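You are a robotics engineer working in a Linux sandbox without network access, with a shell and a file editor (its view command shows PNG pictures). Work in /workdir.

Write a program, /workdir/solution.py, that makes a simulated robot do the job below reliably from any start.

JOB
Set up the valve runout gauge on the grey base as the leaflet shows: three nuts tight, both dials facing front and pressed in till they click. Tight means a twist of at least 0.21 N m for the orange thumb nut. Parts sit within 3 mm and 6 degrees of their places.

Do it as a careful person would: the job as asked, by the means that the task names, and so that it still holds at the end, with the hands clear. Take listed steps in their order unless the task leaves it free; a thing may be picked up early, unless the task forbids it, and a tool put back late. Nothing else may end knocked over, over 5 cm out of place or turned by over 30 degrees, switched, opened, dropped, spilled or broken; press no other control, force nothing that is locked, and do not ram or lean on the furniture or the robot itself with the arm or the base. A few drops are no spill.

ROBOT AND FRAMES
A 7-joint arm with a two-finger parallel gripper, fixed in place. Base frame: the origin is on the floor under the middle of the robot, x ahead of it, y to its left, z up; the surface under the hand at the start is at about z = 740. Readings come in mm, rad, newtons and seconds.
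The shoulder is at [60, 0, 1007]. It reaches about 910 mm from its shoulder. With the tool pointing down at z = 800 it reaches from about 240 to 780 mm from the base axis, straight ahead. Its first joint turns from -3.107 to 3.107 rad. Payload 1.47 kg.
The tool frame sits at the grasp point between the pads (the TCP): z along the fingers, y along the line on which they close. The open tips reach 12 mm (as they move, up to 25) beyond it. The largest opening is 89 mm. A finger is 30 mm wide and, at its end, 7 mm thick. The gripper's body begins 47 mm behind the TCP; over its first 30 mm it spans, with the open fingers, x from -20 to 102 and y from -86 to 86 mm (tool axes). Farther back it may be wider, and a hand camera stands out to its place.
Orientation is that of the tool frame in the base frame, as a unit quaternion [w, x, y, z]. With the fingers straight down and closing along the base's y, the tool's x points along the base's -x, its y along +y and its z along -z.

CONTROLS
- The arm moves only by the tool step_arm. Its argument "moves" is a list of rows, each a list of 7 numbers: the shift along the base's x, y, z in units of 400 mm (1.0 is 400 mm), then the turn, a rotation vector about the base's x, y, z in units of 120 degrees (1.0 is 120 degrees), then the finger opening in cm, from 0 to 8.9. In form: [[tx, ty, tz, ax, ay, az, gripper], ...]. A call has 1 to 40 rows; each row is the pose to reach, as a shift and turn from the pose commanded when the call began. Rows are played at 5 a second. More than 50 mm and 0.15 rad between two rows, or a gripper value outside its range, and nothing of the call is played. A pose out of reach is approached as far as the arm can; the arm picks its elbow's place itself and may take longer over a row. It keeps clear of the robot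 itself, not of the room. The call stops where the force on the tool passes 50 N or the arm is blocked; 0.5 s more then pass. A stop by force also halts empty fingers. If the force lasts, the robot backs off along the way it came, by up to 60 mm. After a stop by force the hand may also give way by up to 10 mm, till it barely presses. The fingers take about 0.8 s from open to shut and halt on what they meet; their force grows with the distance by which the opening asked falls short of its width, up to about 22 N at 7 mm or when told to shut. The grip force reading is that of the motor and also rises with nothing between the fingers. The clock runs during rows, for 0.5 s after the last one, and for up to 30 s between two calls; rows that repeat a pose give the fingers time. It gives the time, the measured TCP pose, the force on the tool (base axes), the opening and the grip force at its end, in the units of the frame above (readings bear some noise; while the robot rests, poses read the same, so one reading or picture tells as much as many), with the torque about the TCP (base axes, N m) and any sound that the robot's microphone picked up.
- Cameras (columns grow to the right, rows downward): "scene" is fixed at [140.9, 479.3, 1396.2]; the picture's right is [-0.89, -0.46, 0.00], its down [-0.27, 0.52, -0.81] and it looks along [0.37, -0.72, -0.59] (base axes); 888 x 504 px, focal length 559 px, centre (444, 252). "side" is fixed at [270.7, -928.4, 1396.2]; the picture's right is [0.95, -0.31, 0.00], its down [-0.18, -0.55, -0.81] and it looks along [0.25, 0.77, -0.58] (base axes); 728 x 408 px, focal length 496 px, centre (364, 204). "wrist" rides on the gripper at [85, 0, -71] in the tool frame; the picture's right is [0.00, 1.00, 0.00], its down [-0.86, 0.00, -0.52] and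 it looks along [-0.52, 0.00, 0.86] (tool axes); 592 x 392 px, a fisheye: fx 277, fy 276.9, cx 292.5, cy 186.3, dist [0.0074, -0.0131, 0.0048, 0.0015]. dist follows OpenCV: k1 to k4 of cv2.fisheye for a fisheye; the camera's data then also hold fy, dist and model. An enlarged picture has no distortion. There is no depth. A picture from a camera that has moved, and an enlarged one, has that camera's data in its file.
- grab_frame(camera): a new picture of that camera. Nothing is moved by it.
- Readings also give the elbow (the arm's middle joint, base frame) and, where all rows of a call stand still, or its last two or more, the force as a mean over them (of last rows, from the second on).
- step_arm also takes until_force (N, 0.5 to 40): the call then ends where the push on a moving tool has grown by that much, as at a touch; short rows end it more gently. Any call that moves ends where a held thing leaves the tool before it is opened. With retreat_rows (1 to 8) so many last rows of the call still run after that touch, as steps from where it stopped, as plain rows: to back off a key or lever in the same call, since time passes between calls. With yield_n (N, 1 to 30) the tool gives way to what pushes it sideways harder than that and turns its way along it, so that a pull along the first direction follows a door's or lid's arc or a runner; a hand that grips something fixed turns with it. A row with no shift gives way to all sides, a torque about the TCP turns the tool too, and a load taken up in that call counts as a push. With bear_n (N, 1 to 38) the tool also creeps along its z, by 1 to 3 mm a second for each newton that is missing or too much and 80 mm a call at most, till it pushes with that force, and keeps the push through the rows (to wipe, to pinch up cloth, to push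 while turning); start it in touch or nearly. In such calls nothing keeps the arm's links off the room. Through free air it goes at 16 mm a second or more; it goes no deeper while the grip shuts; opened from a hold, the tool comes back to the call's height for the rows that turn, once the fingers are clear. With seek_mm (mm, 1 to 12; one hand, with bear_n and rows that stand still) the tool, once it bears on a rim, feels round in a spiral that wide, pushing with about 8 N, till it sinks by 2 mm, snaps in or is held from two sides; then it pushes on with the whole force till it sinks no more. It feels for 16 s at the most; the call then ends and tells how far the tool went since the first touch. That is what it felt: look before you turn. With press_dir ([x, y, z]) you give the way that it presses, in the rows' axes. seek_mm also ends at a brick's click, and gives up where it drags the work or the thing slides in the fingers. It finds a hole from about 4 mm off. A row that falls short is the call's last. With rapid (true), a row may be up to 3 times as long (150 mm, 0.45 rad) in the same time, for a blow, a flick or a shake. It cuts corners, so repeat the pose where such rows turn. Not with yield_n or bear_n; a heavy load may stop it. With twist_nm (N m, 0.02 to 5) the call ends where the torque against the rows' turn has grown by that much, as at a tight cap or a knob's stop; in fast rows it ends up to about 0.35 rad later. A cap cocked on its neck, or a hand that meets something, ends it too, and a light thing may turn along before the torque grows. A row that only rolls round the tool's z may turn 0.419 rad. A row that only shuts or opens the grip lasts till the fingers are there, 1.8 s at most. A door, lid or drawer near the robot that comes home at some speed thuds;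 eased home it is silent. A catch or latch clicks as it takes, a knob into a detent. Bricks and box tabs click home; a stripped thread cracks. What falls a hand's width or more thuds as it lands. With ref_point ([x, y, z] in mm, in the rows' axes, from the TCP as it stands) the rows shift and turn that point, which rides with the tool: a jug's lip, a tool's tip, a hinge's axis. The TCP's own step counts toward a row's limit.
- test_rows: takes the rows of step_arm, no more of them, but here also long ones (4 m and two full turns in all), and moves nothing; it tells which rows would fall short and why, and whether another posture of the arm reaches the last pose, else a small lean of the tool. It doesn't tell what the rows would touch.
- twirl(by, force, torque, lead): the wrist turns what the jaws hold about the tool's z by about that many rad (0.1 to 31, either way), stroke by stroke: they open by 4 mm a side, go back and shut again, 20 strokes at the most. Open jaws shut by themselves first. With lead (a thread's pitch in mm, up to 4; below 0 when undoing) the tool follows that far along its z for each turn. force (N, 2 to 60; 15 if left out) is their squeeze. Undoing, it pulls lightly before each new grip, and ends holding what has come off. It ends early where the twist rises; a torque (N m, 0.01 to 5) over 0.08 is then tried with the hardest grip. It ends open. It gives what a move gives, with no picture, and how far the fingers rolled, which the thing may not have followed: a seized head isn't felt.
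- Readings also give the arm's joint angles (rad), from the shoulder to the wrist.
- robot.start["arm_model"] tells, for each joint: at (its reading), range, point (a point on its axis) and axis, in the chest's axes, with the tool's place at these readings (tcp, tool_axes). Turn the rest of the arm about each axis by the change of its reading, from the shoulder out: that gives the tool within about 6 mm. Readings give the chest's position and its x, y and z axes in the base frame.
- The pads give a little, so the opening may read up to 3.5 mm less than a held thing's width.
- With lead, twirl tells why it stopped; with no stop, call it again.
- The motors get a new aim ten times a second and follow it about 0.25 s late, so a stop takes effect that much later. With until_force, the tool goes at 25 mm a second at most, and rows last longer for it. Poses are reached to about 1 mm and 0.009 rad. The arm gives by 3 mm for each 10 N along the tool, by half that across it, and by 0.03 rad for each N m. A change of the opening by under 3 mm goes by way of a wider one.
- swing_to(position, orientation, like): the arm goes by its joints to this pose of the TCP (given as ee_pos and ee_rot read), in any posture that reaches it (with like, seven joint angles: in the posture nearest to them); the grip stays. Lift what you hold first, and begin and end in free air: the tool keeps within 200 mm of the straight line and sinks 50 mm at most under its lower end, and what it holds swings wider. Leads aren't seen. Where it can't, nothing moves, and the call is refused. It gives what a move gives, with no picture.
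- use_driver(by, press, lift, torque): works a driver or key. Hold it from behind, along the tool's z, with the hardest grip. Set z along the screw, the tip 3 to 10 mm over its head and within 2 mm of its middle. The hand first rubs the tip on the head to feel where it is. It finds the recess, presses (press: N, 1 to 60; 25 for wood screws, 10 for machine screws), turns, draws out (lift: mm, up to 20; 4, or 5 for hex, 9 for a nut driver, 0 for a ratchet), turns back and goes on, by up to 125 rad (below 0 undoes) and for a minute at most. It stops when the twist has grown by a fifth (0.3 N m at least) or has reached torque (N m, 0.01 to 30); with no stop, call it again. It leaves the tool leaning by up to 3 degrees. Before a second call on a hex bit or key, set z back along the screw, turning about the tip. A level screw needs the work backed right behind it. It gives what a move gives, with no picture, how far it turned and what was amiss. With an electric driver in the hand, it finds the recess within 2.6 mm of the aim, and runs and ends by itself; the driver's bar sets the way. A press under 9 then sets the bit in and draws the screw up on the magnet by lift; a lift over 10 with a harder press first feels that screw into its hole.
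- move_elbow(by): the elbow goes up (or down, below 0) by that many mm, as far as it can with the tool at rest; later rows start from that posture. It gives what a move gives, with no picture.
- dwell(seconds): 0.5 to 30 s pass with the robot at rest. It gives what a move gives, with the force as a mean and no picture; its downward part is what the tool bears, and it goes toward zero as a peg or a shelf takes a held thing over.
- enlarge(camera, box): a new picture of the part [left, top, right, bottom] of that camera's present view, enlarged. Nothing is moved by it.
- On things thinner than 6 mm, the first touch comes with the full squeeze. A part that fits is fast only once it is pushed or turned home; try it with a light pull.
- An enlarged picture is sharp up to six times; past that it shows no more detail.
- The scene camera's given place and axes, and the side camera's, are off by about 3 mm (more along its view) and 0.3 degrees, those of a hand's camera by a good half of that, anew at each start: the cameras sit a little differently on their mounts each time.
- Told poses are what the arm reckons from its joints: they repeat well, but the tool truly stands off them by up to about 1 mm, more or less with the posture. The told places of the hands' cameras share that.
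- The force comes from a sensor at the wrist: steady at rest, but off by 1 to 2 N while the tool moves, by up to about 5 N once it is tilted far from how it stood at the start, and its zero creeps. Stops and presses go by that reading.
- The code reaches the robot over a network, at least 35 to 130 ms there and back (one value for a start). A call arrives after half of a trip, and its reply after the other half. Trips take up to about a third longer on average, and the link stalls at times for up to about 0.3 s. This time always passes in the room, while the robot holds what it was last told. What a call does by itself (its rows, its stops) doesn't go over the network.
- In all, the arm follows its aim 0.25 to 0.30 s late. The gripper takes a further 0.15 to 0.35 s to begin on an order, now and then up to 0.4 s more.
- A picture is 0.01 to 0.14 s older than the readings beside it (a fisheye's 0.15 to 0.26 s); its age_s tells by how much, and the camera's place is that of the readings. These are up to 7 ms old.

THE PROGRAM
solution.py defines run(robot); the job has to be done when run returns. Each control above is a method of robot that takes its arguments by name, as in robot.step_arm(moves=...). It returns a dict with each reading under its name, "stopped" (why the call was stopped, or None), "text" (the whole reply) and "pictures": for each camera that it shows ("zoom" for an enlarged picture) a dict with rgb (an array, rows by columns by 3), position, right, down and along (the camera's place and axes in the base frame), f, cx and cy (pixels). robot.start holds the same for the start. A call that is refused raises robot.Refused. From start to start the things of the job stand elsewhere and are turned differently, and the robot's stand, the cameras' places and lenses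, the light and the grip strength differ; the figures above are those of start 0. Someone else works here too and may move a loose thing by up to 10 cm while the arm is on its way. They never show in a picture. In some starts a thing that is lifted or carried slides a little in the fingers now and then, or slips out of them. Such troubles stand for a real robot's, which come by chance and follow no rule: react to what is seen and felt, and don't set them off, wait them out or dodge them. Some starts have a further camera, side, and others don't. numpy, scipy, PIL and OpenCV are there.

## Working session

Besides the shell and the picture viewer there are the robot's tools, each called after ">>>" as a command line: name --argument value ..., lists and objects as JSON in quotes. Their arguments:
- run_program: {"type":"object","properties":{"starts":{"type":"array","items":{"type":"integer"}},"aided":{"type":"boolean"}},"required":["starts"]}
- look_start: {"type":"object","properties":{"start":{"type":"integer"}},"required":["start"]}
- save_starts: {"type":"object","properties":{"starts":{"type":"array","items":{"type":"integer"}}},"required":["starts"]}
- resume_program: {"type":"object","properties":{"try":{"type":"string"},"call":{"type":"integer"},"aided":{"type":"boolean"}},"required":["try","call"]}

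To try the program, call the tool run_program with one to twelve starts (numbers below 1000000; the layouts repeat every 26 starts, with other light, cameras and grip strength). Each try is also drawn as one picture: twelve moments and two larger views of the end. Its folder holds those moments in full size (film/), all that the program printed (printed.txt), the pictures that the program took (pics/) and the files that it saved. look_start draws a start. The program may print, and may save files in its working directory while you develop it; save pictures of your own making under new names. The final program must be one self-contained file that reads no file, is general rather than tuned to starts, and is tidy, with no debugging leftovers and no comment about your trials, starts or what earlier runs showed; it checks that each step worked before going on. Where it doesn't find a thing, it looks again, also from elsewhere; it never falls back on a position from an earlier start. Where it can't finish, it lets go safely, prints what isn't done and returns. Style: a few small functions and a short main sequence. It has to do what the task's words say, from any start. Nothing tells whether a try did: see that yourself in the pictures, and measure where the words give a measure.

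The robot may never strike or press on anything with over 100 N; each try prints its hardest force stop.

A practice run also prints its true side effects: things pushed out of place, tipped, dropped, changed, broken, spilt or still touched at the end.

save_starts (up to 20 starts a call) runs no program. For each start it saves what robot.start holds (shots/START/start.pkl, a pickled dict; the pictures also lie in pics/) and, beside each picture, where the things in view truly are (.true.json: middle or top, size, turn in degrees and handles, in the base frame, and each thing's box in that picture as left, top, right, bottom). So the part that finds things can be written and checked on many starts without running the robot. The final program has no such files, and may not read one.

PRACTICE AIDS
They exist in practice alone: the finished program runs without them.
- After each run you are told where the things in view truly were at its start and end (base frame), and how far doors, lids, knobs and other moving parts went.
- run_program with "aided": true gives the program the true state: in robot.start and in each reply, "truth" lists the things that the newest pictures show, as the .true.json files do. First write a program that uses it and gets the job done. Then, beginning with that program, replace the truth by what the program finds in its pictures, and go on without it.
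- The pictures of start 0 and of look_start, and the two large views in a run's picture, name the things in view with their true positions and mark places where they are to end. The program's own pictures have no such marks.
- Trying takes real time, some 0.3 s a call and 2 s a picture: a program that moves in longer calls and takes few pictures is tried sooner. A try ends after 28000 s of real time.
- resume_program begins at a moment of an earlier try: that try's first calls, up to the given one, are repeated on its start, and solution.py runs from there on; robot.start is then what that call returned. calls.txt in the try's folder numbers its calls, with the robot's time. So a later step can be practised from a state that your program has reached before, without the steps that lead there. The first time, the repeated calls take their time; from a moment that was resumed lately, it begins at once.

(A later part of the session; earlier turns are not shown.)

>>> run_program --starts '[2,33,37,53,54,56,58,59,60,61,63,64]' --aided true

```text
start 2: the program ran to its end; ended at 1073 s after 286 calls; force stops 0; side effects: none; picture: runs/021_start2/film.png
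truly, at the start (base frame, mm): blue vee block middle [420.0, -168.0, 755.0], turned 57.0 degrees; blue vee block middle [529.0, -48.0, 755.0], turned -33.0 degrees; red end stop middle [552.0, 205.0, 759.0], turned -89.0 degrees; master valve middle [631.0, 151.0, 765.0], turned -101.0 degrees; yellow roller arm middle [666.0, 266.0, 751.0], turned 93.0 degrees; tall black spacer middle [804.0, -289.0, 773.0], turned 40.0 degrees; green dial arm middle [560.0, 65.0, 747.0], turned -17.0 degrees; short brass spacer middle [543.0, -110.0, 766.0], turned -141.0 degrees; green dial arm middle [706.0, 166.0, 747.0], turned 19.0 degrees; dial indicator middle [506.0, 73.0, 749.0], turned 108.0 degrees; dial indicator middle [618.0, -407.0, 749.0], turned 148.0 degrees; orange thumb nut middle [715.0, -187.0, 748.0], turned -10.0 degrees; orange thumb nut middle [577.0, -264.0, 748.0], turned 163.0 degrees; orange thumb nut middle [662.0, -310.0, 748.0], turned -174.0 degrees; dial holder middle [498.0, -275.0, 763.0], turned -90.0 degrees
truly, at the end (base frame, mm): blue vee block middle [678.0, -26.0, 771.0], turned 90.0 degrees; blue vee block middle [678.0, -106.0, 771.0], turned -90.0 degrees; red end stop middle [678.0, -140.0, 775.0], turned -90.0 degrees; master valve middle [678.0, -62.0, 782.0], turned -90.0 degrees; yellow roller arm middle [648.0, -49.0, 797.0], turned -90.0 degrees; tall black spacer middle [726.0, 1.0, 789.0], turned 9.0 degrees; green dial arm middle [712.0, 1.0, 829.0], turned -91.0 degrees; short brass spacer middle [726.0, -79.0, 782.0], turned -141.0 degrees; green dial arm middle [712.0, -80.0, 815.0], turned -90.0 degrees; dial indicator middle [679.0, -80.0, 831.0], turned -90.0 degrees; dial indicator middle [679.0, 2.0, 845.0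], turned -90.0 degrees; orange thumb nut middle [632.0, -49.0, 812.0], turned -85.0 degrees; orange thumb nut middle [726.0, -80.0, 830.0], turned 141.0 degrees; orange thumb nut middle [726.0, 1.0, 844.0], turned -19.0 degrees; valve rest middle [631.0, 154.0, 753.0], turned -101.0 degrees; leaflet middle [885.0, -40.0, 873.0], turned -92.0 degrees

start 33: the program ran to its end; ended at 1231 s after 320 calls; force stops 0; side effects: none; picture: runs/021_start33/film.png
truly, at the start (base frame, mm): blue vee block middle [689.0, 201.0, 755.0], turned -7.0 degrees; blue vee block middle [569.0, -170.0, 755.0], turned 31.0 degrees; red end stop middle [363.0, -132.0, 759.0], turned 5.0 degrees; master valve middle [721.0, 92.0, 765.0], turned -76.0 degrees; yellow roller arm middle [545.0, -60.0, 751.0], turned -33.0 degrees; tall black spacer middle [732.0, -311.0, 773.0], turned -6.0 degrees; green dial arm middle [629.0, 68.0, 747.0], turned -20.0 degrees; short brass spacer middle [608.0, -398.0, 766.0], turned -74.0 degrees; green dial arm middle [537.0, 140.0, 747.0], turned 157.0 degrees; dial indicator middle [432.0, -376.0, 749.0], turned -11.0 degrees; dial indicator middle [560.0, -222.0, 756.0], turned 18.0 degrees; orange thumb nut middle [649.0, -246.0, 748.0], turned 99.0 degrees; orange thumb nut middle [681.0, -330.0, 748.0], turned 123.0 degrees; orange thumb nut middle [656.0, -411.0, 748.0], turned 173.0 degrees; dial holder middle [551.0, -318.0, 763.0], turned -87.0 degrees; small ring gauge middle [473.0, -465.0, 748.0], turned 90.0 degrees
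truly, at the end (base frame, mm): blue vee block middle [678.0, -156.0, 771.0], turned -90.0 degrees; blue vee block middle [678.0, -76.0, 771.0], turned 90.0 degrees; red end stop middle [678.0, -191.0, 775.0], turned 90.0 degrees; master valve middle [678.0, -113.0, 782.0], turned -90.0 degrees; yellow roller arm middle [648.0, -99.0, 797.0], turned -90.0 degrees; tall black spacer middle [726.0, -49.0, 789.0], turned 57.0 degrees; green dial arm middle [711.0, -130.0, 815.0], turned -90.0 degrees; short brass spacer middle [726.0, -130.0, 782.0], turned 75.0 degrees; green dial arm middle [712.0, -49.0, 829.0], turned -91.0 degrees; dial indicator middle [679.0, -48.0, 845.0], turned -90.0 degrees; dial indicator middle [678.0, -129.0, 831.0], turned -92.0 degrees; orange thumb nut middle [632.0, -99.0, 812.0], turned 55.0 degrees; orange thumb nut middle [726.0, -130.0, 830.0], turned 107.0 degrees; orange thumb nut middle [726.0, -49.0, 844.0], turned -171.0 degrees; valve rest middle [721.0, 95.0, 753.0], turned -76.0 degrees; leaflet middle [881.0, -106.0, 873.0], turned -92.0 degrees

start 37: the program ran to its end; ended at 1174 s after 324 calls; force stops 0; side effects: none; picture: runs/021_start37/film.png
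truly, at the start (base frame, mm): blue vee block middle [627.0, 255.0, 755.0], turned 18.0 degrees; blue vee block middle [432.0, 91.0, 755.0], turned -40.0 degrees; red end stop middle [474.0, 395.0, 759.0], turned -73.0 degrees; master valve middle [687.0, 273.0, 765.0], turned -94.0 degrees; yellow roller arm middle [739.0, 285.0, 751.0], turned -175.0 degrees; tall black spacer middle [521.0, 171.0, 773.0], turned -159.0 degrees; green dial arm middle [495.0, 300.0, 747.0], turned 73.0 degrees; short brass spacer middle [561.0, -53.0, 766.0], turned 177.0 degrees; green dial arm middle [595.0, 436.0, 747.0], turned 92.0 degrees; dial indicator middle [848.0, -197.0, 749.0], turned -172.0 degrees; dial indicator middle [578.0, 185.0, 755.0], turned 69.0 degrees; orange thumb nut middle [708.0, -62.0, 748.0], turned -143.0 degrees; orange thumb nut middle [720.0, -147.0, 748.0], turned 70.0 degrees; orange thumb nut middle [790.0, -249.0, 748.0], turned -60.0 degrees; dial holder middle [498.0, -125.0, 763.0], turned -90.0 degrees; small ring gauge middle [473.0, -265.0, 748.0], turned 90.0 degrees
truly, at the end (base frame, mm): blue vee block middle [678.0, 44.0, 771.0], turned -90.0 degrees; blue vee block middle [678.0, 124.0, 771.0], turned -90.0 degrees; red end stop middle [678.0, 9.0, 775.0], turned -90.0 degrees; master valve middle [678.0, 86.0, 782.0], turned -90.0 degrees; yellow roller arm middle [648.0, 101.0, 797.0], turned -90.0 degrees; tall black spacer middle [725.0, 151.0, 789.0], turned 50.0 degrees; green dial arm middle [711.0, 71.0, 815.0], turned -91.0 degrees; short brass spacer middle [726.0, 70.0, 782.0], turned -34.0 degrees; green dial arm middle [711.0, 151.0, 829.0], turned -90.0 degrees; dial indicator middle [678.0, 151.0, 845.0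], turned -90.0 degrees; dial indicator middle [678.0, 71.0, 831.0], turned -90.0 degrees; orange thumb nut middle [726.0, 70.0, 830.0], turned -40.0 degrees; orange thumb nut middle [632.0, 101.0, 812.0], turned 87.0 degrees; orange thumb nut middle [726.0, 151.0, 844.0], turned 67.0 degrees; valve rest middle [688.0, 276.0, 753.0], turned -94.0 degrees; leaflet middle [888.0, 99.0, 873.0], turned -89.0 degrees

start 53: the program ran to its end; ended at 1175 s after 302 calls; force stops 0; side effects: none; picture: runs/021_start53/film.png
truly, at the start (base frame, mm): blue vee block middle [565.0, 183.0, 755.0], turned 47.0 degrees; blue vee block middle [422.0, -60.0, 755.0], turned -80.0 degrees; red end stop middle [484.0, 155.0, 759.0], turned 66.0 degrees; master valve middle [653.0, 122.0, 765.0], turned -107.0 degrees; yellow roller arm middle [805.0, 207.0, 751.0], turned -152.0 degrees; tall black spacer middle [582.0, -380.0, 773.0], turned 173.0 degrees; green dial arm middle [509.0, 66.0, 747.0], turned 155.0 degrees; short brass spacer middle [540.0, -432.0, 766.0], turned -33.0 degrees; green dial arm middle [473.0, -189.0, 747.0], turned 66.0 degrees; dial indicator middle [767.0, -408.0, 749.0], turned 143.0 degrees; dial indicator middle [559.0, -45.0, 749.0], turned -179.0 degrees; orange thumb nut middle [555.0, -152.0, 748.0], turned -129.0 degrees; orange thumb nut middle [559.0, -227.0, 748.0], turned 59.0 degrees; orange thumb nut middle [666.0, -267.0, 748.0], turned 78.0 degrees; green stem seal middle [473.0, 285.0, 746.0], turned 90.0 degrees; spring retainer middle [528.0, 282.0, 745.0], turned 90.0 degrees
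truly, at the end (base frame, mm): blue vee block middle [678.0, -156.0, 771.0], turned -90.0 degrees; blue vee block middle [678.0, -76.0, 771.0], turned -90.0 degrees; red end stop middle [678.0, -191.0, 775.0], turned -90.0 degrees; master valve middle [678.0, -115.0, 782.0], turned -90.0 degrees; yellow roller arm middle [648.0, -99.0, 797.0], turned -90.0 degrees; tall black spacer middle [726.0, -49.0, 789.0], turned 113.0 degrees; green dial arm middle [711.0, -130.0, 815.0], turned -90.0 degrees; short brass spacer middle [726.0, -130.0, 782.0], turned 87.0 degrees; green dial arm middle [711.0, -49.0, 829.0], turned -91.0 degrees; dial indicator middle [678.0, -48.0, 845.0], turned -90.0 degrees; dial indicator middle [678.0, -130.0, 831.0], turned -90.0 degrees; orange thumb nut middle [726.0, -130.0, 830.0], turned -144.0 degrees; orange thumb nut middle [632.0, -99.0, 812.0], turned 47.0 degrees; orange thumb nut middle [726.0, -49.0, 844.0], turned 60.0 degrees; valve rest middle [654.0, 125.0, 753.0], turned -107.0 degrees; leaflet middle [890.0, -132.0, 873.0], turned -91.0 degrees

start 54: the program ran to its end; ended at 1342 s after 383 calls; force stops 0; side effects: none; picture: runs/021_start54/film.png
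truly, at the start (base frame, mm): blue vee block middle [420.0, -168.0, 755.0], turned 57.0 degrees; blue vee block middle [529.0, -48.0, 755.0], turned -33.0 degrees; red end stop middle [552.0, 205.0, 759.0], turned -89.0 degrees; master valve middle [631.0, 151.0, 765.0], turned -101.0 degrees; yellow roller arm middle [666.0, 266.0, 751.0], turned 93.0 degrees; tall black spacer middle [804.0, -289.0, 773.0], turned 40.0 degrees; green dial arm middle [560.0, 65.0, 747.0], turned -17.0 degrees; short brass spacer middle [543.0, -110.0, 766.0], turned -141.0 degrees; green dial arm middle [706.0, 166.0, 747.0], turned 19.0 degrees; dial indicator middle [506.0, 73.0, 749.0], turned 108.0 degrees; dial indicator middle [618.0, -407.0, 749.0], turned 148.0 degrees; orange thumb nut middle [715.0, -187.0, 748.0], turned -10.0 degrees; orange thumb nut middle [577.0, -264.0, 748.0], turned 163.0 degrees; orange thumb nut middle [662.0, -310.0, 748.0], turned -174.0 degrees; green stem seal middle [473.0, 335.0, 746.0], turned 90.0 degrees; green stem seal middle [473.0, 390.0, 746.0], turned 90.0 degrees
truly, at the end (base frame, mm): blue vee block middle [678.0, -26.0, 771.0], turned 90.0 degrees; blue vee block middle [678.0, -106.0, 771.0], turned -90.0 degrees; red end stop middle [678.0, -140.0, 775.0], turned -90.0 degrees; master valve middle [678.0, -62.0, 782.0], turned -90.0 degrees; yellow roller arm middle [648.0, -49.0, 797.0], turned -90.0 degrees; tall black spacer middle [726.0, 1.0, 789.0], turned 10.0 degrees; green dial arm middle [712.0, -80.0, 815.0], turned -90.0 degrees; short brass spacer middle [726.0, -80.0, 782.0], turned 11.0 degrees; green dial arm middle [711.0, 2.0, 829.0], turned -91.0 degrees; dial indicator middle [679.0, -80.0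, 831.0], turned -89.0 degrees; dial indicator middle [678.0, 2.0, 845.0], turned -90.0 degrees; orange thumb nut middle [632.0, -49.0, 812.0], turned -84.0 degrees; orange thumb nut middle [726.0, -80.0, 830.0], turned -30.0 degrees; orange thumb nut middle [726.0, 1.0, 844.0], turned -14.0 degrees; valve rest middle [631.0, 154.0, 753.0], turned -101.0 degrees; leaflet middle [885.0, -40.0, 873.0], turned -92.0 degrees

start 56: the program ran to its end; ended at 1121 s after 286 calls; force stops 0; side effects: none; picture: runs/021_start56/film.png
truly, at the start (base frame, mm): blue vee block middle [506.0, 23.0, 755.0], turned -106.0 degrees; blue vee block middle [367.0, 34.0, 755.0], turned 72.0 degrees; red end stop middle [452.0, -55.0, 759.0], turned 93.0 degrees; master valve middle [851.0, 175.0, 751.0], turned 14.0 degrees; yellow roller arm middle [603.0, 120.0, 751.0], turned 10.0 degrees; tall black spacer middle [451.0, 19.0, 773.0], turned -60.0 degrees; green dial arm middle [524.0, -184.0, 747.0], turned -89.0 degrees; short brass spacer middle [611.0, 29.0, 766.0], turned -38.0 degrees; green dial arm middle [507.0, 170.0, 747.0], turned -51.0 degrees; dial indicator middle [539.0, -84.0, 749.0], turned 54.0 degrees; dial indicator middle [419.0, -143.0, 749.0], turned -146.0 degrees; orange thumb nut middle [722.0, -253.0, 748.0], turned -66.0 degrees; orange thumb nut middle [656.0, -321.0, 748.0], turned -24.0 degrees; orange thumb nut middle [728.0, -353.0, 748.0], turned 90.0 degrees
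truly, at the end (base frame, mm): blue vee block middle [678.0, -76.0, 771.0], turned -90.0 degrees; blue vee block middle [678.0, -155.0, 771.0], turned -90.0 degrees; red end stop middle [678.0, -191.0, 775.0], turned -90.0 degrees; master valve middle [678.0, -114.0, 782.0], turned -90.0 degrees; yellow roller arm middle [648.0, -98.0, 797.0], turned -90.0 degrees; tall black spacer middle [727.0, -49.0, 789.0], turned -150.0 degrees; green dial arm middle [711.0, -49.0, 829.0], turned -90.0 degrees; short brass spacer middle [727.0, -130.0, 782.0], turned -127.0 degrees; green dial arm middle [712.0, -129.0, 815.0], turned -91.0 degrees; dial indicator middle [678.0, -48.0, 845.0], turned -90.0 degrees; dial indicator middle [679.0, -129.0, 831.0], turned -91.0 degrees; orange thumb nut middle [726.0, -130.0, 830.0], turned -82.0 degrees; orange thumb nut middle [632.0, -99.0, 812.0], turned 144.0 degrees; orange thumb nut middle [726.0, -49.0, 844.0], turned 109.0 degrees; valve rest middle [703.0, 90.0, 753.0], turned -90.0 degrees; leaflet middle [875.0, -149.0, 873.0], turned -91.0 degrees

start 58: the program ran to its end; ended at 1167 s after 295 calls; force stops 0; side effects: none; picture: runs/021_start58/film.png
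truly, at the start (base frame, mm): blue vee block middle [447.0, 150.0, 755.0], turned 178.0 degrees; blue vee block middle [572.0, -53.0, 755.0], turned 154.0 degrees; red end stop middle [597.0, 122.0, 759.0], turned -110.0 degrees; master valve middle [680.0, 169.0, 765.0], turned -74.0 degrees; yellow roller arm middle [557.0, 247.0, 751.0], turned -33.0 degrees; tall black spacer middle [473.0, 18.0, 773.0], turned 47.0 degrees; green dial arm middle [524.0, 120.0, 747.0], turned -23.0 degrees; short brass spacer middle [416.0, -150.0, 766.0], turned -104.0 degrees; green dial arm middle [551.0, -161.0, 747.0], turned 52.0 degrees; dial indicator middle [399.0, -225.0, 749.0], turned 117.0 degrees; dial indicator middle [403.0, -285.0, 749.0], turned -117.0 degrees; orange thumb nut middle [672.0, -217.0, 748.0], turned -152.0 degrees; orange thumb nut middle [577.0, -228.0, 748.0], turned 178.0 degrees; orange thumb nut middle [585.0, -293.0, 748.0], turned 106.0 degrees; dial holder middle [498.0, -275.0, 763.0], turned -90.0 degrees; small ring gauge middle [473.0, -415.0, 748.0], turned 90.0 degrees
truly, at the end (base frame, mm): blue vee block middle [678.0, -106.0, 771.0], turned 90.0 degrees; blue vee block middle [678.0, -26.0, 771.0], turned -89.0 degrees; red end stop middle [678.0, -141.0, 775.0], turned 90.0 degrees; master valve middle [678.0, -65.0, 782.0], turned -90.0 degrees; yellow roller arm middle [648.0, -48.0, 797.0], turned -90.0 degrees; tall black spacer middle [726.0, 1.0, 789.0], turned 169.0 degrees; green dial arm middle [712.0, -80.0, 815.0], turned -90.0 degrees; short brass spacer middle [727.0, -80.0, 782.0], turned 46.0 degrees; green dial arm middle [711.0, 1.0, 829.0], turned -90.0 degrees; dial indicator middle [679.0, -81.0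, 831.0], turned -90.0 degrees; dial indicator middle [678.0, 1.0, 845.0], turned -91.0 degrees; orange thumb nut middle [726.0, -80.0, 830.0], turned -166.0 degrees; orange thumb nut middle [632.0, -49.0, 812.0], turned 137.0 degrees; orange thumb nut middle [726.0, 1.0, 844.0], turned -75.0 degrees; valve rest middle [679.0, 172.0, 753.0], turned -74.0 degrees; leaflet middle [882.0, -99.0, 873.0], turned -92.0 degrees

start 59: the program ran to its end; ended at 1383 s after 403 calls; force stops 0; side effects: none; picture: runs/021_start59/film.png
truly, at the start (base frame, mm): blue vee block middle [689.0, 201.0, 755.0], turned -7.0 degrees; blue vee block middle [569.0, -169.0, 755.0], turned 31.0 degrees; red end stop middle [363.0, -132.0, 759.0], turned 5.0 degrees; master valve middle [721.0, 92.0, 765.0], turned -76.0 degrees; yellow roller arm middle [545.0, -60.0, 751.0], turned -33.0 degrees; tall black spacer middle [732.0, -310.0, 773.0], turned -6.0 degrees; green dial arm middle [629.0, 68.0, 747.0], turned -20.0 degrees; short brass spacer middle [608.0, -398.0, 766.0], turned -74.0 degrees; green dial arm middle [537.0, 140.0, 747.0], turned 157.0 degrees; dial indicator middle [432.0, -376.0, 749.0], turned -11.0 degrees; dial indicator middle [561.0, -222.0, 756.0], turned 18.0 degrees; orange thumb nut middle [649.0, -246.0, 748.0], turned 99.0 degrees; orange thumb nut middle [681.0, -330.0, 748.0], turned 123.0 degrees; orange thumb nut middle [656.0, -411.0, 748.0], turned 173.0 degrees; dial holder middle [551.0, -318.0, 763.0], turned -87.0 degrees; small ring gauge middle [473.0, -465.0, 748.0], turned 90.0 degrees
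truly, at the end (base frame, mm): blue vee block middle [678.0, -156.0, 771.0], turned -90.0 degrees; blue vee block middle [678.0, -75.0, 771.0], turned 90.0 degrees; red end stop middle [678.0, -191.0, 775.0], turned 90.0 degrees; master valve middle [678.0, -114.0, 782.0], turned -90.0 degrees; yellow roller arm middle [648.0, -99.0, 797.0], turned -90.0 degrees; tall black spacer middle [726.0, -49.0, 789.0], turned 54.0 degrees; green dial arm middle [711.0, -49.0, 829.0], turned -90.0 degrees; short brass spacer middle [726.0, -130.0, 782.0], turned 166.0 degrees; green dial arm middle [712.0, -130.0, 815.0], turned -91.0 degrees; dial indicator middle [678.0, -49.0, 845.0], turned -89.0 degrees; dial indicator middle [679.0, -129.0, 831.0], turned -91.0 degrees; orange thumb nut middle [632.0, -99.0, 812.0], turned 55.0 degrees; orange thumb nut middle [726.0, -130.0, 830.0], turned 108.0 degrees; orange thumb nut middle [726.0, -49.0, 844.0], turned -178.0 degrees; valve rest middle [720.0, 95.0, 753.0], turned -76.0 degrees; leaflet middle [881.0, -105.0, 873.0], turned -92.0 degrees

start 60: the program ran to its end; ended at 1317 s after 406 calls; force stops 0; side effects: none; picture: runs/021_start60/film.png
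truly, at the start (base frame, mm): blue vee block middle [677.0, 340.0, 755.0], turned 59.0 degrees; blue vee block middle [643.0, 253.0, 755.0], turned 92.0 degrees; red end stop middle [800.0, 247.0, 759.0], turned -98.0 degrees; master valve middle [741.0, 198.0, 765.0], turned -90.0 degrees; yellow roller arm middle [481.0, 229.0, 751.0], turned 173.0 degrees; tall black spacer middle [538.0, -104.0, 773.0], turned 136.0 degrees; green dial arm middle [513.0, 56.0, 747.0], turned 101.0 degrees; short brass spacer middle [752.0, -188.0, 766.0], turned -73.0 degrees; green dial arm middle [468.0, -76.0, 747.0], turned -156.0 degrees; dial indicator middle [425.0, 53.0, 749.0], turned -6.0 degrees; dial indicator middle [416.0, -54.0, 754.0], turned 108.0 degrees; orange thumb nut middle [653.0, -157.0, 748.0], turned 98.0 degrees; orange thumb nut middle [691.0, -233.0, 748.0], turned 66.0 degrees; orange thumb nut middle [698.0, -345.0, 748.0], turned 103.0 degrees; dial holder middle [498.0, -225.0, 763.0], turned -90.0 degrees; small ring gauge middle [473.0, -365.0, 748.0], turned 90.0 degrees
truly, at the end (base frame, mm): blue vee block middle [678.0, 24.0, 771.0], turned 90.0 degrees; blue vee block middle [678.0, -56.0, 771.0], turned -90.0 degrees; red end stop middle [678.0, -91.0, 775.0], turned -90.0 degrees; master valve middle [678.0, -15.0, 782.0], turned -90.0 degrees; yellow roller arm middle [648.0, 1.0, 797.0], turned -90.0 degrees; tall black spacer middle [726.0, 51.0, 789.0], turned -104.0 degrees; green dial arm middle [711.0, 51.0, 829.0], turned -90.0 degrees; short brass spacer middle [726.0, -30.0, 782.0], turned -152.0 degrees; green dial arm middle [711.0, -29.0, 815.0], turned -90.0 degrees; dial indicator middle [678.0, -29.0, 831.0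], turned -90.0 degrees; dial indicator middle [678.0, 51.0, 845.0], turned -90.0 degrees; orange thumb nut middle [726.0, -30.0, 830.0], turned 72.0 degrees; orange thumb nut middle [632.0, 1.0, 812.0], turned -149.0 degrees; orange thumb nut middle [726.0, 51.0, 844.0], turned -38.0 degrees; valve rest middle [742.0, 201.0, 753.0], turned -90.0 degrees; leaflet middle [892.0, -10.0, 873.0], turned -90.0 degrees

start 61: the program ran to its end; ended at 1069 s after 269 calls; force stops 0; side effects: none; picture: runs/021_start61/film.png
truly, at the start (base frame, mm): blue vee block middle [471.0, 294.0, 755.0], turned 79.0 degrees; blue vee block middle [554.0, -153.0, 755.0], turned 21.0 degrees; red end stop middle [397.0, 7.0, 759.0], turned 143.0 degrees; master valve middle [661.0, 127.0, 765.0], turned -74.0 degrees; yellow roller arm middle [564.0, 228.0, 751.0], turned 179.0 degrees; tall black spacer middle [630.0, -327.0, 773.0], turned -76.0 degrees; green dial arm middle [326.0, 123.0, 747.0], turned 157.0 degrees; short brass spacer middle [513.0, -12.0, 766.0], turned -106.0 degrees; green dial arm middle [550.0, 67.0, 747.0], turned 141.0 degrees; dial indicator middle [450.0, -87.0, 749.0], turned -94.0 degrees; dial indicator middle [424.0, -225.0, 749.0], turned 15.0 degrees; orange thumb nut middle [617.0, -223.0, 748.0], turned 109.0 degrees; orange thumb nut middle [672.0, -242.0, 748.0], turned 90.0 degrees; orange thumb nut middle [700.0, -290.0, 748.0], turned -90.0 degrees; dial holder middle [498.0, -275.0, 763.0], turned -90.0 degrees
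truly, at the end (base frame, mm): blue vee block middle [678.0, -25.0, 771.0], turned 90.0 degrees; blue vee block middle [678.0, -106.0, 771.0], turned 90.0 degrees; red end stop middle [678.0, -141.0, 775.0], turned 90.0 degrees; master valve middle [678.0, -64.0, 782.0], turned -90.0 degrees; yellow roller arm middle [648.0, -49.0, 797.0], turned -90.0 degrees; tall black spacer middle [726.0, 1.0, 789.0], turned -76.0 degrees; green dial arm middle [712.0, 1.0, 829.0], turned -91.0 degrees; short brass spacer middle [727.0, -80.0, 782.0], turned -106.0 degrees; green dial arm middle [712.0, -80.0, 815.0], turned -90.0 degrees; dial indicator middle [679.0, -80.0, 831.0], turned -90.0 degrees; dial indicator middle [679.0, 2.0, 845.0], turned -89.0 degrees; orange thumb nut middle [632.0, -49.0, 812.0], turned 95.0 degrees; orange thumb nut middle [726.0, -80.0, 830.0], turned 72.0 degrees; orange thumb nut middle [726.0, 1.0, 844.0], turned -111.0 degrees; valve rest middle [659.0, 129.0, 753.0], turned -74.0 degrees; leaflet middle [884.0, -82.0, 873.0], turned -92.0 degrees

start 63: the program ran to its end; ended at 1433 s after 426 calls; force stops 1, the hardest at 50 N; side effects: none; picture: runs/021_start63/film.png
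truly, at the start (base frame, mm): blue vee block middle [628.0, 255.0, 755.0], turned 18.0 degrees; blue vee block middle [432.0, 91.0, 755.0], turned -40.0 degrees; red end stop middle [474.0, 395.0, 759.0], turned -73.0 degrees; master valve middle [687.0, 273.0, 765.0], turned -94.0 degrees; yellow roller arm middle [739.0, 285.0, 751.0], turned -175.0 degrees; tall black spacer middle [521.0, 171.0, 773.0], turned -159.0 degrees; green dial arm middle [495.0, 300.0, 747.0], turned 73.0 degrees; short brass spacer middle [561.0, -53.0, 766.0], turned 177.0 degrees; green dial arm middle [595.0, 436.0, 747.0], turned 92.0 degrees; dial indicator middle [848.0, -197.0, 749.0], turned -172.0 degrees; dial indicator middle [578.0, 185.0, 755.0], turned 69.0 degrees; orange thumb nut middle [708.0, -63.0, 748.0], turned -143.0 degrees; orange thumb nut middle [720.0, -148.0, 748.0], turned 70.0 degrees; orange thumb nut middle [790.0, -250.0, 748.0], turned -60.0 degrees; green stem seal middle [473.0, 485.0, 746.0], turned 90.0 degrees; spring retainer middle [528.0, 482.0, 745.0], turned 90.0 degrees
truly, at the end (base frame, mm): blue vee block middle [678.0, 44.0, 771.0], turned -90.0 degrees; blue vee block middle [678.0, 124.0, 771.0], turned 90.0 degrees; red end stop middle [678.0, 9.0, 775.0], turned -90.0 degrees; master valve middle [678.0, 88.0, 782.0], turned -90.0 degrees; yellow roller arm middle [648.0, 101.0, 797.0], turned -90.0 degrees; tall black spacer middle [726.0, 151.0, 789.0], turned -68.0 degrees; green dial arm middle [712.0, 70.0, 815.0], turned -91.0 degrees; short brass spacer middle [726.0, 70.0, 782.0], turned -33.0 degrees; green dial arm middle [711.0, 151.0, 829.0], turned -91.0 degrees; dial indicator middle [678.0, 152.0, 845.0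], turned -90.0 degrees; dial indicator middle [679.0, 71.0, 831.0], turned -90.0 degrees; orange thumb nut middle [726.0, 70.0, 830.0], turned -39.0 degrees; orange thumb nut middle [632.0, 101.0, 812.0], turned 78.0 degrees; orange thumb nut middle [726.0, 151.0, 844.0], turned -112.0 degrees; valve rest middle [687.0, 276.0, 753.0], turned -94.0 degrees; leaflet middle [888.0, 99.0, 873.0], turned -89.0 degrees

start 64: the program ran to its end; ended at 1199 s after 328 calls; force stops 0; side effects: none; picture: runs/021_start64/film.png
truly, at the start (base frame, mm): blue vee block middle [492.0, -71.0, 755.0], turned 26.0 degrees; blue vee block middle [840.0, 254.0, 755.0], turned -31.0 degrees; red end stop middle [465.0, 257.0, 759.0], turned -134.0 degrees; master valve middle [655.0, 224.0, 765.0], turned -114.0 degrees; yellow roller arm middle [527.0, 160.0, 751.0], turned 59.0 degrees; tall black spacer middle [619.0, -343.0, 773.0], turned 159.0 degrees; green dial arm middle [477.0, 32.0, 747.0], turned 160.0 degrees; short brass spacer middle [408.0, 4.0, 766.0], turned 130.0 degrees; green dial arm middle [549.0, 42.0, 747.0], turned 155.0 degrees; dial indicator middle [568.0, -99.0, 749.0], turned 145.0 degrees; dial indicator middle [592.0, -57.0, 761.0], turned -82.0 degrees; orange thumb nut middle [748.0, -162.0, 748.0], turned -130.0 degrees; orange thumb nut middle [644.0, -157.0, 748.0], turned 75.0 degrees; orange thumb nut middle [598.0, -274.0, 748.0], turned 32.0 degrees; dial holder middle [498.0, -225.0, 763.0], turned -90.0 degrees; red plug gauge middle [548.0, -384.0, 784.0], turned 90.0 degrees
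truly, at the end (base frame, mm): blue vee block middle [678.0, -56.0, 771.0], turned 90.0 degrees; blue vee block middle [678.0, 25.0, 771.0], turned -90.0 degrees; red end stop middle [678.0, -91.0, 775.0], turned -90.0 degrees; master valve middle [678.0, -14.0, 782.0], turned -90.0 degrees; yellow roller arm middle [648.0, 1.0, 797.0], turned -91.0 degrees; tall black spacer middle [726.0, 51.0, 789.0], turned -111.0 degrees; green dial arm middle [711.0, 51.0, 829.0], turned -91.0 degrees; short brass spacer middle [727.0, -30.0, 782.0], turned -109.0 degrees; green dial arm middle [711.0, -30.0, 815.0], turned -90.0 degrees; dial indicator middle [678.0, 51.0, 845.0], turned -89.0 degrees; dial indicator middle [678.0, -30.0, 831.0], turned -94.0 degrees; orange thumb nut middle [726.0, 51.0, 844.0], turned 28.0 degrees; orange thumb nut middle [632.0, 1.0, 812.0], turned 90.0 degrees; orange thumb nut middle [726.0, -30.0, 830.0], turned 12.0 degrees; valve rest middle [657.0, 227.0, 753.0], turned -114.0 degrees; leaflet middle [888.0, -66.0, 873.0], turned -91.0 degrees
```

```bash
cd /workdir; python3 dev/brief.py 021_ | sed 's/[0-9]* low -\?[0-9.]*;\? \?//g; s/[0-9]* pushed \[[^]]*\] \[[^]]*\]//g' | cut -c1-420
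```

```text
## 021_start2
 |0 stop
44 #1 vee t126: |2 vee
73 #3 valve t183: 
93 #4 roller t220: |5 nut
133 #6 black t451: 
147 #7 brass t482: |8 arm |9 arm |10 nut |11 nut |12 dial |13 dial |14 dial
286 end real 1592 t1073
## 021_start33
 |0 stop |1 vee
58 #2 vee t158: 
74 #3 valve t186: 
94 #4 roller t225: 99 gap 0.00 q [-0.5  0.3  0.3  2.2 -0.1  0.6 -1. ] stopped in row 8: the held thing left the tool; 99 MISHAP it slipped out of the fingers |5 roller |6 nut |7 black |8 brass |9 arm |10 arm |11 nut
239 #12 nut t865: 247 heard: thud stopped in row 10: the held thing left the tool; 247 gap 0.00 q [-0.3  0.5  0.   1.6 -0.   0.9 -0.3] heard: thud stopped in row 10: the held thing left the tool; 247 MISHAP it slipped out of the fingers |13 nut |14 dial |15 dial
320 end real 1989 t1231
## 021_start37

11 #0 stop t34: 
44 #1 vee t129: 
60 #2 vee t160: 
76 #3 valve t191:  |4 roller |5 roller |6 nut |7 black
166 #8 brass t538: |9 arm |10 arm
211 #11 nut t646: |12 nut |13 nut
275 #14 dial t1066: 278 confirm dial 0.83 [-0.7 -0.2 0.1|1 1 -3]
291 #15 dial t1107: 296 gap 40.30/42; 301 held 0.87 [-1.0 0.5 0.2|-1 -0 3]; 306 inspect 0.83 [-0.1 0.9 1.3|-0 0 3]
306 #16 dial t1136: 
324 end real 1795 t1174
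## 021_start53

11 #0 stop t29: 30 cand rest 0.72 <[655.9 135.6 740. ] [  0.    0.1 -16.9]>; 46 found rest 0.74 <[656.9 137.1 740. ] |1 vee |2 vee
90 #3 valve t250:  |4 roller |5 nut |6 black
163 #7 brass t556: 177 inspect 1.00 [0.2 0.1 -1.8|-0 1 -0]
177 #8 arm t589: 
193 #9 arm t623: 207 inspect 0.98 [0.3 -0.0 1.5|-0 -3 -0] |10 nut |11 nut
257 #12 dial t1069: 269 pressed [-0.18 -0.49 0.71 | -0.05 -0.29 0.05]
272 #13 dial t1108: 276 gap 40.50/42; 286 inspect 0.94 [1.0 0.7 1.5|-0 -1 -0] |14 dial
302 end real 1902 t1175
## 021_start54

9 #0 stop t26: 28 found rest 0.79 <[630.  149.3 740.3]
42 #1 vee t124: 48 held 0.53 [3.2 0.0 8.4|0 -3 0]; 51 held 0.96 [-4.9 0.4 7.6|0 2 0]; |2 vee
71 #3 valve t181: ; 91 inspect 1.00 [0.6 2.3 0.8|0 0 0] |4 roller |5 nut |6 black
144 #7 brass t481: 
161 #8 arm t518: 169 MISHAP it slipped out of the fingers
169 #9 arm t534: 170 gap 0.00 q [ 0.1  0.8  0.2  1.1 -0.1  1.3 -1.6] stopped in row 1: the held thing left the tool
204 #10 arm t629: 217 inspect 0.99 [-0.4 0.7 -1.5|-1 0 -0]
217 #11 arm t653: 222 gap 0.00 q [-0.3  0.3  0.4  2.4  1.3  1.  -2.6] stopped in row 12: the held thing left the tool; 222 MISHAP it slipped out of the fingers
222 #12 arm t666: 256 inspect 0.27 [0.0 -0.3 2.3|-0 -0 0]; 256 MISHAP it isn't where it was put |13 arm |14 nut |15 nut
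338 #16 dial t1236: 348 held 0.95 [-0.2 0.5 -0.7|3 1 -3]
353 #17 dial t1275: 359 held 0.92 [1.1 -0.2 -1.0|-1 -0 5]; 362 held 0.89 [2.4 0.1 2.1|2 0 -3] |18 dial
383 end real 1890 t1342
## 021_start56

11 #0 stop t31: 38 held 0.91 [0.3 0.9 3.7|0 -1 0]; |1 vee
59 #2 vee t169: 
74 #3 valve t198:  |4 roller |5 nut |6 black
147 #7 brass t509: 161 inspect 1.00 [0.1 0.0 -2.2|-0 1 -0] |8 arm |9 arm |10 nut |11 nut |12 nut |13 dial |14 dial
286 end real 1623 t1121
## 021_start58
 |0 stop
43 #1 vee t128: 57 sought [-0.55 0.98 -1.31 | 0.27 -0.04 0.45] [-0.4  0.5  1. ]
61 #2 vee t162: 
78 #3 valve t192: 83 confirm valve 0.71 [-0.5 2.9 -0.7|-1 -0 1]; 83 MISHAP it isn't where it was seen
83 #4 valve t201: ; 120 inspect 0.98 [0.0 -0.9 1.7|-0 0 0] |5 roller |6 nut |7 black |8 brass |9 arm |10 arm |11 nut |12 nut |13 dial |14 dial
295 end real 1748 t1167
## 021_start59
 |0 stop |1 vee
58 #2 vee t158: 71 sought [-0.42 0.09 -0.10 | -0.08 -0.14 0.38] [-0.6 -0.3  0.4]
75 #3 valve t188:  |4 roller |5 nut
134 #6 black t451: 
149 #7 brass t484: 177 MISHAP it doesn't go in
177 #8 brass t539: 227 MISHAP it doesn't go in
227 #9 brass t679: 
279 #10 arm t818: |11 arm |12 nut |13 nut |14 nut |15 dial |16 dial
403 end real 2131 t1383
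## 021_start60

9 #0 stop t25: |1 vee |2 vee
74 #3 valve t183:  |4 roller |5 nut |6 black
147 #7 brass t488: 156 heard: thud stopped in row 9: the held thing left the tool; 156 gap 0.00 q [-0.1  0.5  0.   1.5 -0.   0.8  0. ] heard: thud stopped in row 9: the held thing left the tool; 156 MISHAP it slipped out of the fingers
156 #8 brass t506: 188 inspect 0.99 [0.2 0.1 -2.5|-1 -0 -0]
188 #9 brass t582: 190 confirm brass 0.89 [-0.9 2.1 -0.2|0 0 0]; 201 inspect 0.99 [0.5 -0.3 -2.8|-0 0 -0]
201 #10 brass t607: 214 inspect 0.99 [-0.2 0.1 -2.3|-1 0 0]
214 #11 brass t627: 219 gap 0.00 q [ 0.5  0.2  0.1  2.3 -0.   0.6  2.2] stopped in row 8: the held thing left the tool; 219 MISHAP it slipped out of the fingers
219 #12 brass t637: 250 inspect 0.99 [3.1 -0.0 -2.4|-0 0 -0]
250 #13 brass t701: 263 inspect 0.99 [-1.3 0.3 -1.9|-0 -0 -0]
263 #14 brass t721: 265 confirm brass 0.95 [-0.5 -2.6 -0.2|0 0 -0] |15 arm
291 #16 arm t778: 307 inspect 0.98 [0.1 -0.1 2.0|-0 -4 0] |17 nut |18 nut |19 nut |20 dial
386 #21 dial t1273: 390 confirm dial 0.87 [-7.8 -5.8 -2.4|-3 11 -4] |22 dial
406 end real 1889 t1317
## 021_start61
 |0 stop |1 vee
56 #2 vee t153: 
71 #3 valve t182:  |4 roller |5 nut |6 black |7 brass |8 arm
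173 #9 arm t555: |10 nut |11 nut |12 dial
252 #13 dial t1029: 256 confirm dial 0.90 [-0.7 -2.0 0.1|-0 -0 1]
269 end real 1561 t1069
## 021_start63

9 #0 stop t26: 37 heard: thud stops so far: 1, the hardest at 50 N stopped in row 18: the force on the tool passed its limit at 50 N (the readings are from after the stop); 37 gap 0.00 q [-0.2  0.7  0.3  1.5 -0.2  0.9 -1.4] heard: thud stops so far: 1, the hardest at 50 N stopped in row 18: the force on the tool passed its limit at 50 N (the readings are from after the stop; 37 MISHAP it slipped out of the fingers
37 #1 stop t112: 38 gap 0.00 q [-0.2  0.5  0.3  1.2 -0.2  1.4 -1.5] stops so far: 1, the hardest at 50 N; 39 gap 88.80 q [-0.   0.  -0.2  2.  -0.5  1.4  2.1] stops so far: 1, the hardest at 50 N; 41 gap 88.80 q [-0.1  0.3 -0.1  1.7 -0.5  0.8  1.1] stops so far: 1, the hardest at 50 N; 43 gap 88.80 q [ 0.2  0.3 -0.   1.6 -0.6  1.1  1.5] stops so far: 1, the hardest at 50 N; 45 gap 88.80 q [ 0.3  0.  -0.   1.9 -0.4  1.
85 #2 vee t238: 86 gap 53.60 q [-0.2  0.6  0.3  1.5 -0.2  1.1 -1.4] stops so far: 1, the hardest at 50 N; 87 gap 53.60 q [ 0.3  0.7  0.2  1.5 -0.1  1.   0.2] stops so far: 1, the hardest at 50 N; 89 gap 53.60 q [ 0.3  0.8  0.2  1.5 -0.2  0.9  0.2] stops so far: 1, the hardest at 50 N; 90 gap 44.00 q [ 0.3  0.8  0.2  1.5 -0.1  0.9  0.2] stops so far: 1, the hardest at 50 N; 91 gap 44.00 q [ 0.3  0.7  0.2  1.5 -0.1  1.
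100 #3 vee t268: 101 gap 23.60 q [ 0.5 -0.1 -0.3  2.5 -0.   0.7  2.5] stops so far: 1, the hardest at 50 N; 103 gap 23.60 q [ 0.5  0.1 -0.3  2.6  0.1  0.5  2.5] stops so far: 1, the hardest at 50 N; 104 gap 14.00 q [ 0.5  0.1 -0.3  2.6  0.1  0.5  2.5] stops so far: 1, the hardest at 50 N; 105 gap 14.00 q [ 0.5 -0.  -0.3  2.5 -0.   0.6  2.5] stops so far: 1, the hardest at 50 N; 106 held 0.89 [-5.0 0.1 -6.1|-0 -1 0]; 
115 #4 vee t300: 116 gap 14.00 q [ 0.2  0.7  0.   1.5 -0.   1.   0.2] stops so far: 1, the hardest at 50 N; 117 gap 14.00 q [ 0.1  0.1  0.   2.5 -0.   0.5  0.2] stops so far: 1, the hardest at 50 N; 118 gap 14.00 q [ 0.1  0.1  0.   2.5 -0.   0.5  0.2] stops so far: 1, the hardest at 50 N stopped in row 6: FORCE; 119 gap 23.60 q [ 0.1  0.1  0.   2.5 -0.   0.5  0.2] stops so far: 1, the hardest at 50 N; 120 gap 23.60 q
154 #5 valve t409: 155 gap 23.60 q [ 0.1  0.6  0.2  1.4 -0.1  1.1  0.3] stops so far: 1, the hardest at 50 N; 156 gap 88.80 q [ 0.3  1.   0.1  0.7 -0.1  1.4  0.5] stops so far: 1, the hardest at 50 N; 158 gap 17.20 q [ 0.5  0.9 -0.1  1.   0.1  1.2  2. ] stops so far: 1, the hardest at 50 N; 160 gap 17.20 q [ 0.5  1.  -0.1  1.1  0.1  1.1  2. ] stops so far: 1, the hardest at 50 N; 161 gap 6.40 q [ 0.5  1.  -0.1  1.1  
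174 #6 roller t445: 175 gap 30.40 q [-0.   1.2  0.6  0.9 -0.   1.1 -1.4] stops so far: 1, the hardest at 50 N; 177 gap 30.40 q [ 0.   1.3  0.6  0.8 -0.   1.  -1.4] stops so far: 1, the hardest at 50 N; 178 gap 20.00 q [ 0.   1.3  0.6  0.8 -0.   1.  -1.4] stops so far: 1, the hardest at 50 N; 179 gap 20.00 q [ 0.   1.2  0.6  0.8 -0.   1.1 -1.4] stops so far: 1, the hardest at 50 N; 181 gap 20.00 q [ 0.   1.2  0.6  0.8
188 #7 roller t474: 189 gap 30.00 q [ 0.4 -0.  -0.   2.6 -0.8  0.7  2.1] stops so far: 1, the hardest at 50 N; 190 gap 30.00 q [ 0.3  0.  -0.2  2.5  0.   0.7 -2. ] stops so far: 1, the hardest at 50 N; 192 gap 30.00 q [ 0.3  0.2 -0.2  2.5  0.1  0.5 -2.1] stops so far: 1, the hardest at 50 N; 193 gap 20.00 q [ 0.3  0.2 -0.2  2.5  0.1  0.5 -2.1] stops so far: 1, the hardest at 50 N; 194 gap 20.00 q [ 0.3  0.  -0.2  2.5
203 #8 nut t505: 204 gap 38.00 q [ 0.2  1.  -0.7  1.1  0.6  1.2  2.1] stops so far: 1, the hardest at 50 N; 206 gap 38.00 q [ 0.2  1.1 -0.7  1.1  0.7  1.1  2.1] stops so far: 1, the hardest at 50 N; 207 gap 27.60 q [ 0.2  1.1 -0.7  1.1  0.6  1.1  2.1] stops so far: 1, the hardest at 50 N; 208 gap 27.60 q [ 0.2  1.  -0.7  1.1  0.6  1.2  2.1] stops so far: 1, the hardest at 50 N; 210 gap 14.40 q [ 0.2  0.9 -0.7  1.   0
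210 #9 nut t521: 211 gap 0.00 q [ 0.1  0.9 -0.7  1.   0.6  1.4  2.2] stops so far: 1, the hardest at 50 N stopped in row 3: the held thing left the tool; 212 gap 0.00 q [ 0.6  0.2 -0.9  1.8  0.2  1.2  2.3] stops so far: 1, the hardest at 50 N; 213 gap 0.00 q [-0.1  0.1 -0.1  1.8  0.   1.2  2.4] stops so far: 1, the hardest at 50 N; 214 gap 0.00 q [-0.1  0.1 -0.1  1.8  0.   1.2  2.4] stops so far: 1, the hardest at 50
257 #10 black t769: 258 gap 29.60 q [ 0.4  0.7  0.2  1.4 -0.4  1.5 -0.4] stops so far: 1, the hardest at 50 N; 260 gap 29.60 q [ 0.4  0.7  0.2  1.6 -0.4  1.4 -0.3] stops so far: 1, the hardest at 50 N; 261 gap 19.60 q [ 0.4  0.7  0.2  1.6 -0.4  1.4 -0.3] stops so far: 1, the hardest at 50 N; 262 gap 19.60 q [ 0.4  0.6  0.2  1.6 -0.3  1.5 -0.4] stops so far: 1, the hardest at 50 N; 264 gap 19.60 q [ 0.4  0.5  0.2  1.4
271 #11 brass t801: 272 gap 29.60 q [ 0.1  0.5  0.3  1.7 -0.8  0.7 -1.7] stops so far: 1, the hardest at 50 N; 273 gap 30.00 q [ 0.2  0.3 -0.4  2.1  0.1  0.8  2.4] stops so far: 1, the hardest at 50 N; 274 gap 30.00 q [ 0.2  0.3 -0.4  2.1  0.1  0.8  2.4] stops so far: 1, the hardest at 50 N; 276 gap 30.00 q [ 0.2  0.4 -0.3  2.1  0.2  0.7  2.4] stops so far: 1, the hardest at 50 N; 277 gap 19.60 q [ 0.2  0.4 -0.3  2.1
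287 #12 arm t841: 288 gap 30.00 q [ 0.1  0.8  0.1  1.  -0.   1.3  0.1] stops so far: 1, the hardest at 50 N; 289 gap 32.00 q [ 0.   0.4  0.6  2.  -0.3  0.8 -2. ] stops so far: 1, the hardest at 50 N; 291 gap 32.00 q [ 0.1  0.6  0.6  2.  -0.4  0.7 -1.9] stops so far: 1, the hardest at 50 N; 292 gap 22.00 q [ 0.1  0.6  0.5  2.  -0.5  0.7 -1.9] stops so far: 1, the hardest at 50 N; 293 gap 22.00 q [ 0.   0.5  0.6  2.  -
302 #13 arm t874: 303 gap 32.00 q [ 0.4  1.   0.6  1.  -0.5  1.2 -2.3] stops so far: 1, the hardest at 50 N; 305 gap 32.00 q [ 0.4  1.1  0.5  1.1 -0.5  1.1 -2.3] stops so far: 1, the hardest at 50 N; 306 gap 22.00 q [ 0.4  1.1  0.5  1.1 -0.5  1.1 -2.3] stops so far: 1, the hardest at 50 N; 307 gap 22.00 q [ 0.4  1.   0.6  1.  -0.5  1.2 -2.3] stops so far: 1, the hardest at 50 N; 309 gap 22.00 q [ 0.4  1.   0.6  0.8 -
316 #14 nut t908: 317 gap 38.00 q [ 0.2  0.8 -0.4  1.3  0.3  1.1  2.3] stops so far: 1, the hardest at 50 N; 319 gap 38.00 q [ 0.2  0.9 -0.4  1.4  0.4  1.   2.3] stops so far: 1, the hardest at 50 N; 320 gap 27.60 q [ 0.2  0.9 -0.4  1.4  0.4  1.   2.3] stops so far: 1, the hardest at 50 N; 321 gap 27.60 q [ 0.2  0.8 -0.4  1.3  0.3  1.1  2.3] stops so far: 1, the hardest at 50 N; 323 gap 27.60 q [ 0.2  0.7 -0.4  1.2  
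341 #15 nut t1104: 342 gap 38.40 q [-0.3  1.  -0.1  1.   0.1  0.9  0.2] stops so far: 1, the hardest at 50 N; 344 gap 38.40 q [-0.3  1.2 -0.1  0.8  0.1  0.9  0.2] stops so far: 1, the hardest at 50 N; 345 gap 27.60 q [-0.3  1.2 -0.1  0.7  0.1  0.9  0.2] stops so far: 1, the hardest at 50 N; 346 gap 27.60 q [-0.3  1.2 -0.1  0.7  0.1  1.   0.2] stops so far: 1, the hardest at 50 N; 348 gap 27.60 q [-0.3  1.1 -0.1  0.7 
355 #16 nut t1132: 356 gap 37.60 q [ 0.3  0.2  0.3  2.3 -0.1  0.7  1.2] stops so far: 1, the hardest at 50 N; 358 gap 37.60 q [ 0.4  0.3  0.3  2.3 -0.2  0.6  1.3] stops so far: 1, the hardest at 50 N; 359 gap 27.60 q [ 0.4  0.3  0.3  2.3 -0.2  0.6  1.3] stops so far: 1, the hardest at 50 N; 360 gap 27.60 q [ 0.3  0.2  0.3  2.3 -0.1  0.7  1.2] stops so far: 1, the hardest at 50 N; 362 gap 27.60 q [ 0.3  0.   0.3  2.2 
380 #17 dial t1328: 381 gap 52.00 q [ 0.4  0.2  0.2  2.3 -1.6  0.6 -0.9] stops so far: 1, the hardest at 50 N; 382 confirm dial 0.82 [-0.1 -0.3 -0.4|1 1 -3]; 383 gap 52.00 q [ 0.4  0.4  0.1  2.2 -1.6  0.6 -0.8] stops so far: 1, the hardest at 50 N; 384 gap 41.60 q [ 0.4  0.4  0.1  2.2 -1.6  0.6 -0.8] stops so far: 1, the hardest at 50 N; 385 gap 41.60 q [ 0.3  0.3  0.1  2.2 -1.5  0.6 -1. ] stops so far: 1, the hardes
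394 #18 dial t1366: 395 gap 51.60 q [-0.2  0.1  0.3  2.3 -2.7  0.3  2.7] stops so far: 1, the hardest at 50 N; 396 gap 51.60 q [-0.3  1.   0.2  1.1 -0.6  0.6  0.8] stops so far: 1, the hardest at 50 N; 398 gap 51.60 q [-0.3  1.3  0.2  0.7 -0.6  0.7  0.8] stops so far: 1, the hardest at 50 N; 399 gap 40.80 q [-0.3  1.3  0.2  0.7 -0.6  0.7  0.8] stops so far: 1, the hardest at 50 N; 399 gap 40.80/42; 400 gap 40.80 q [-
409 #19 dial t1396: 410 gap 51.60 q [-1.3  0.7  1.8  2.2 -0.2  1.  -1.2] stops so far: 1, the hardest at 50 N; 411 gap 51.60 q [ 0.6 -0.1 -0.4  2.1  0.6  1.1 -1.8] stops so far: 1, the hardest at 50 N; 412 gap 51.60 q [ 0.9  0.6 -0.2  1.6 -0.1  1.4 -0.4] stops so far: 1, the hardest at 50 N; 414 gap 51.60 q [ 0.9  0.6 -0.3  1.7 -0.   1.3 -0.4] stops so far: 1, the hardest at 50 N; 415 gap 41.60 q [ 0.9  0.6 -0.3  1.7
426 end real 2171 t1433
## 021_start64

9 #0 stop t25: 29 cand rest 0.74 <[656.1 229.  746.9] [ 15.    3.1 155.4]>
60 #1 vee t154: 73 sought [-0.56 0.90 -1.09 | 0.34 0.10 0.09] [0.2 0.5 0.1] |2 vee
92 #3 valve t217:  |4 roller
127 #5 nut t289: 131 gap 0.00/28; 133 MISHAP the grip failed |6 nut |7 black |8 brass |9 arm
218 #10 arm t667: |11 nut |12 nut
283 #13 dial t1100: 287 gap 39.30/42
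297 #14 dial t1131: 301 confirm dial 0.83 [1.5 0.7 1.3|3 2 2] |15 dial
328 end real 1863 t1199
```

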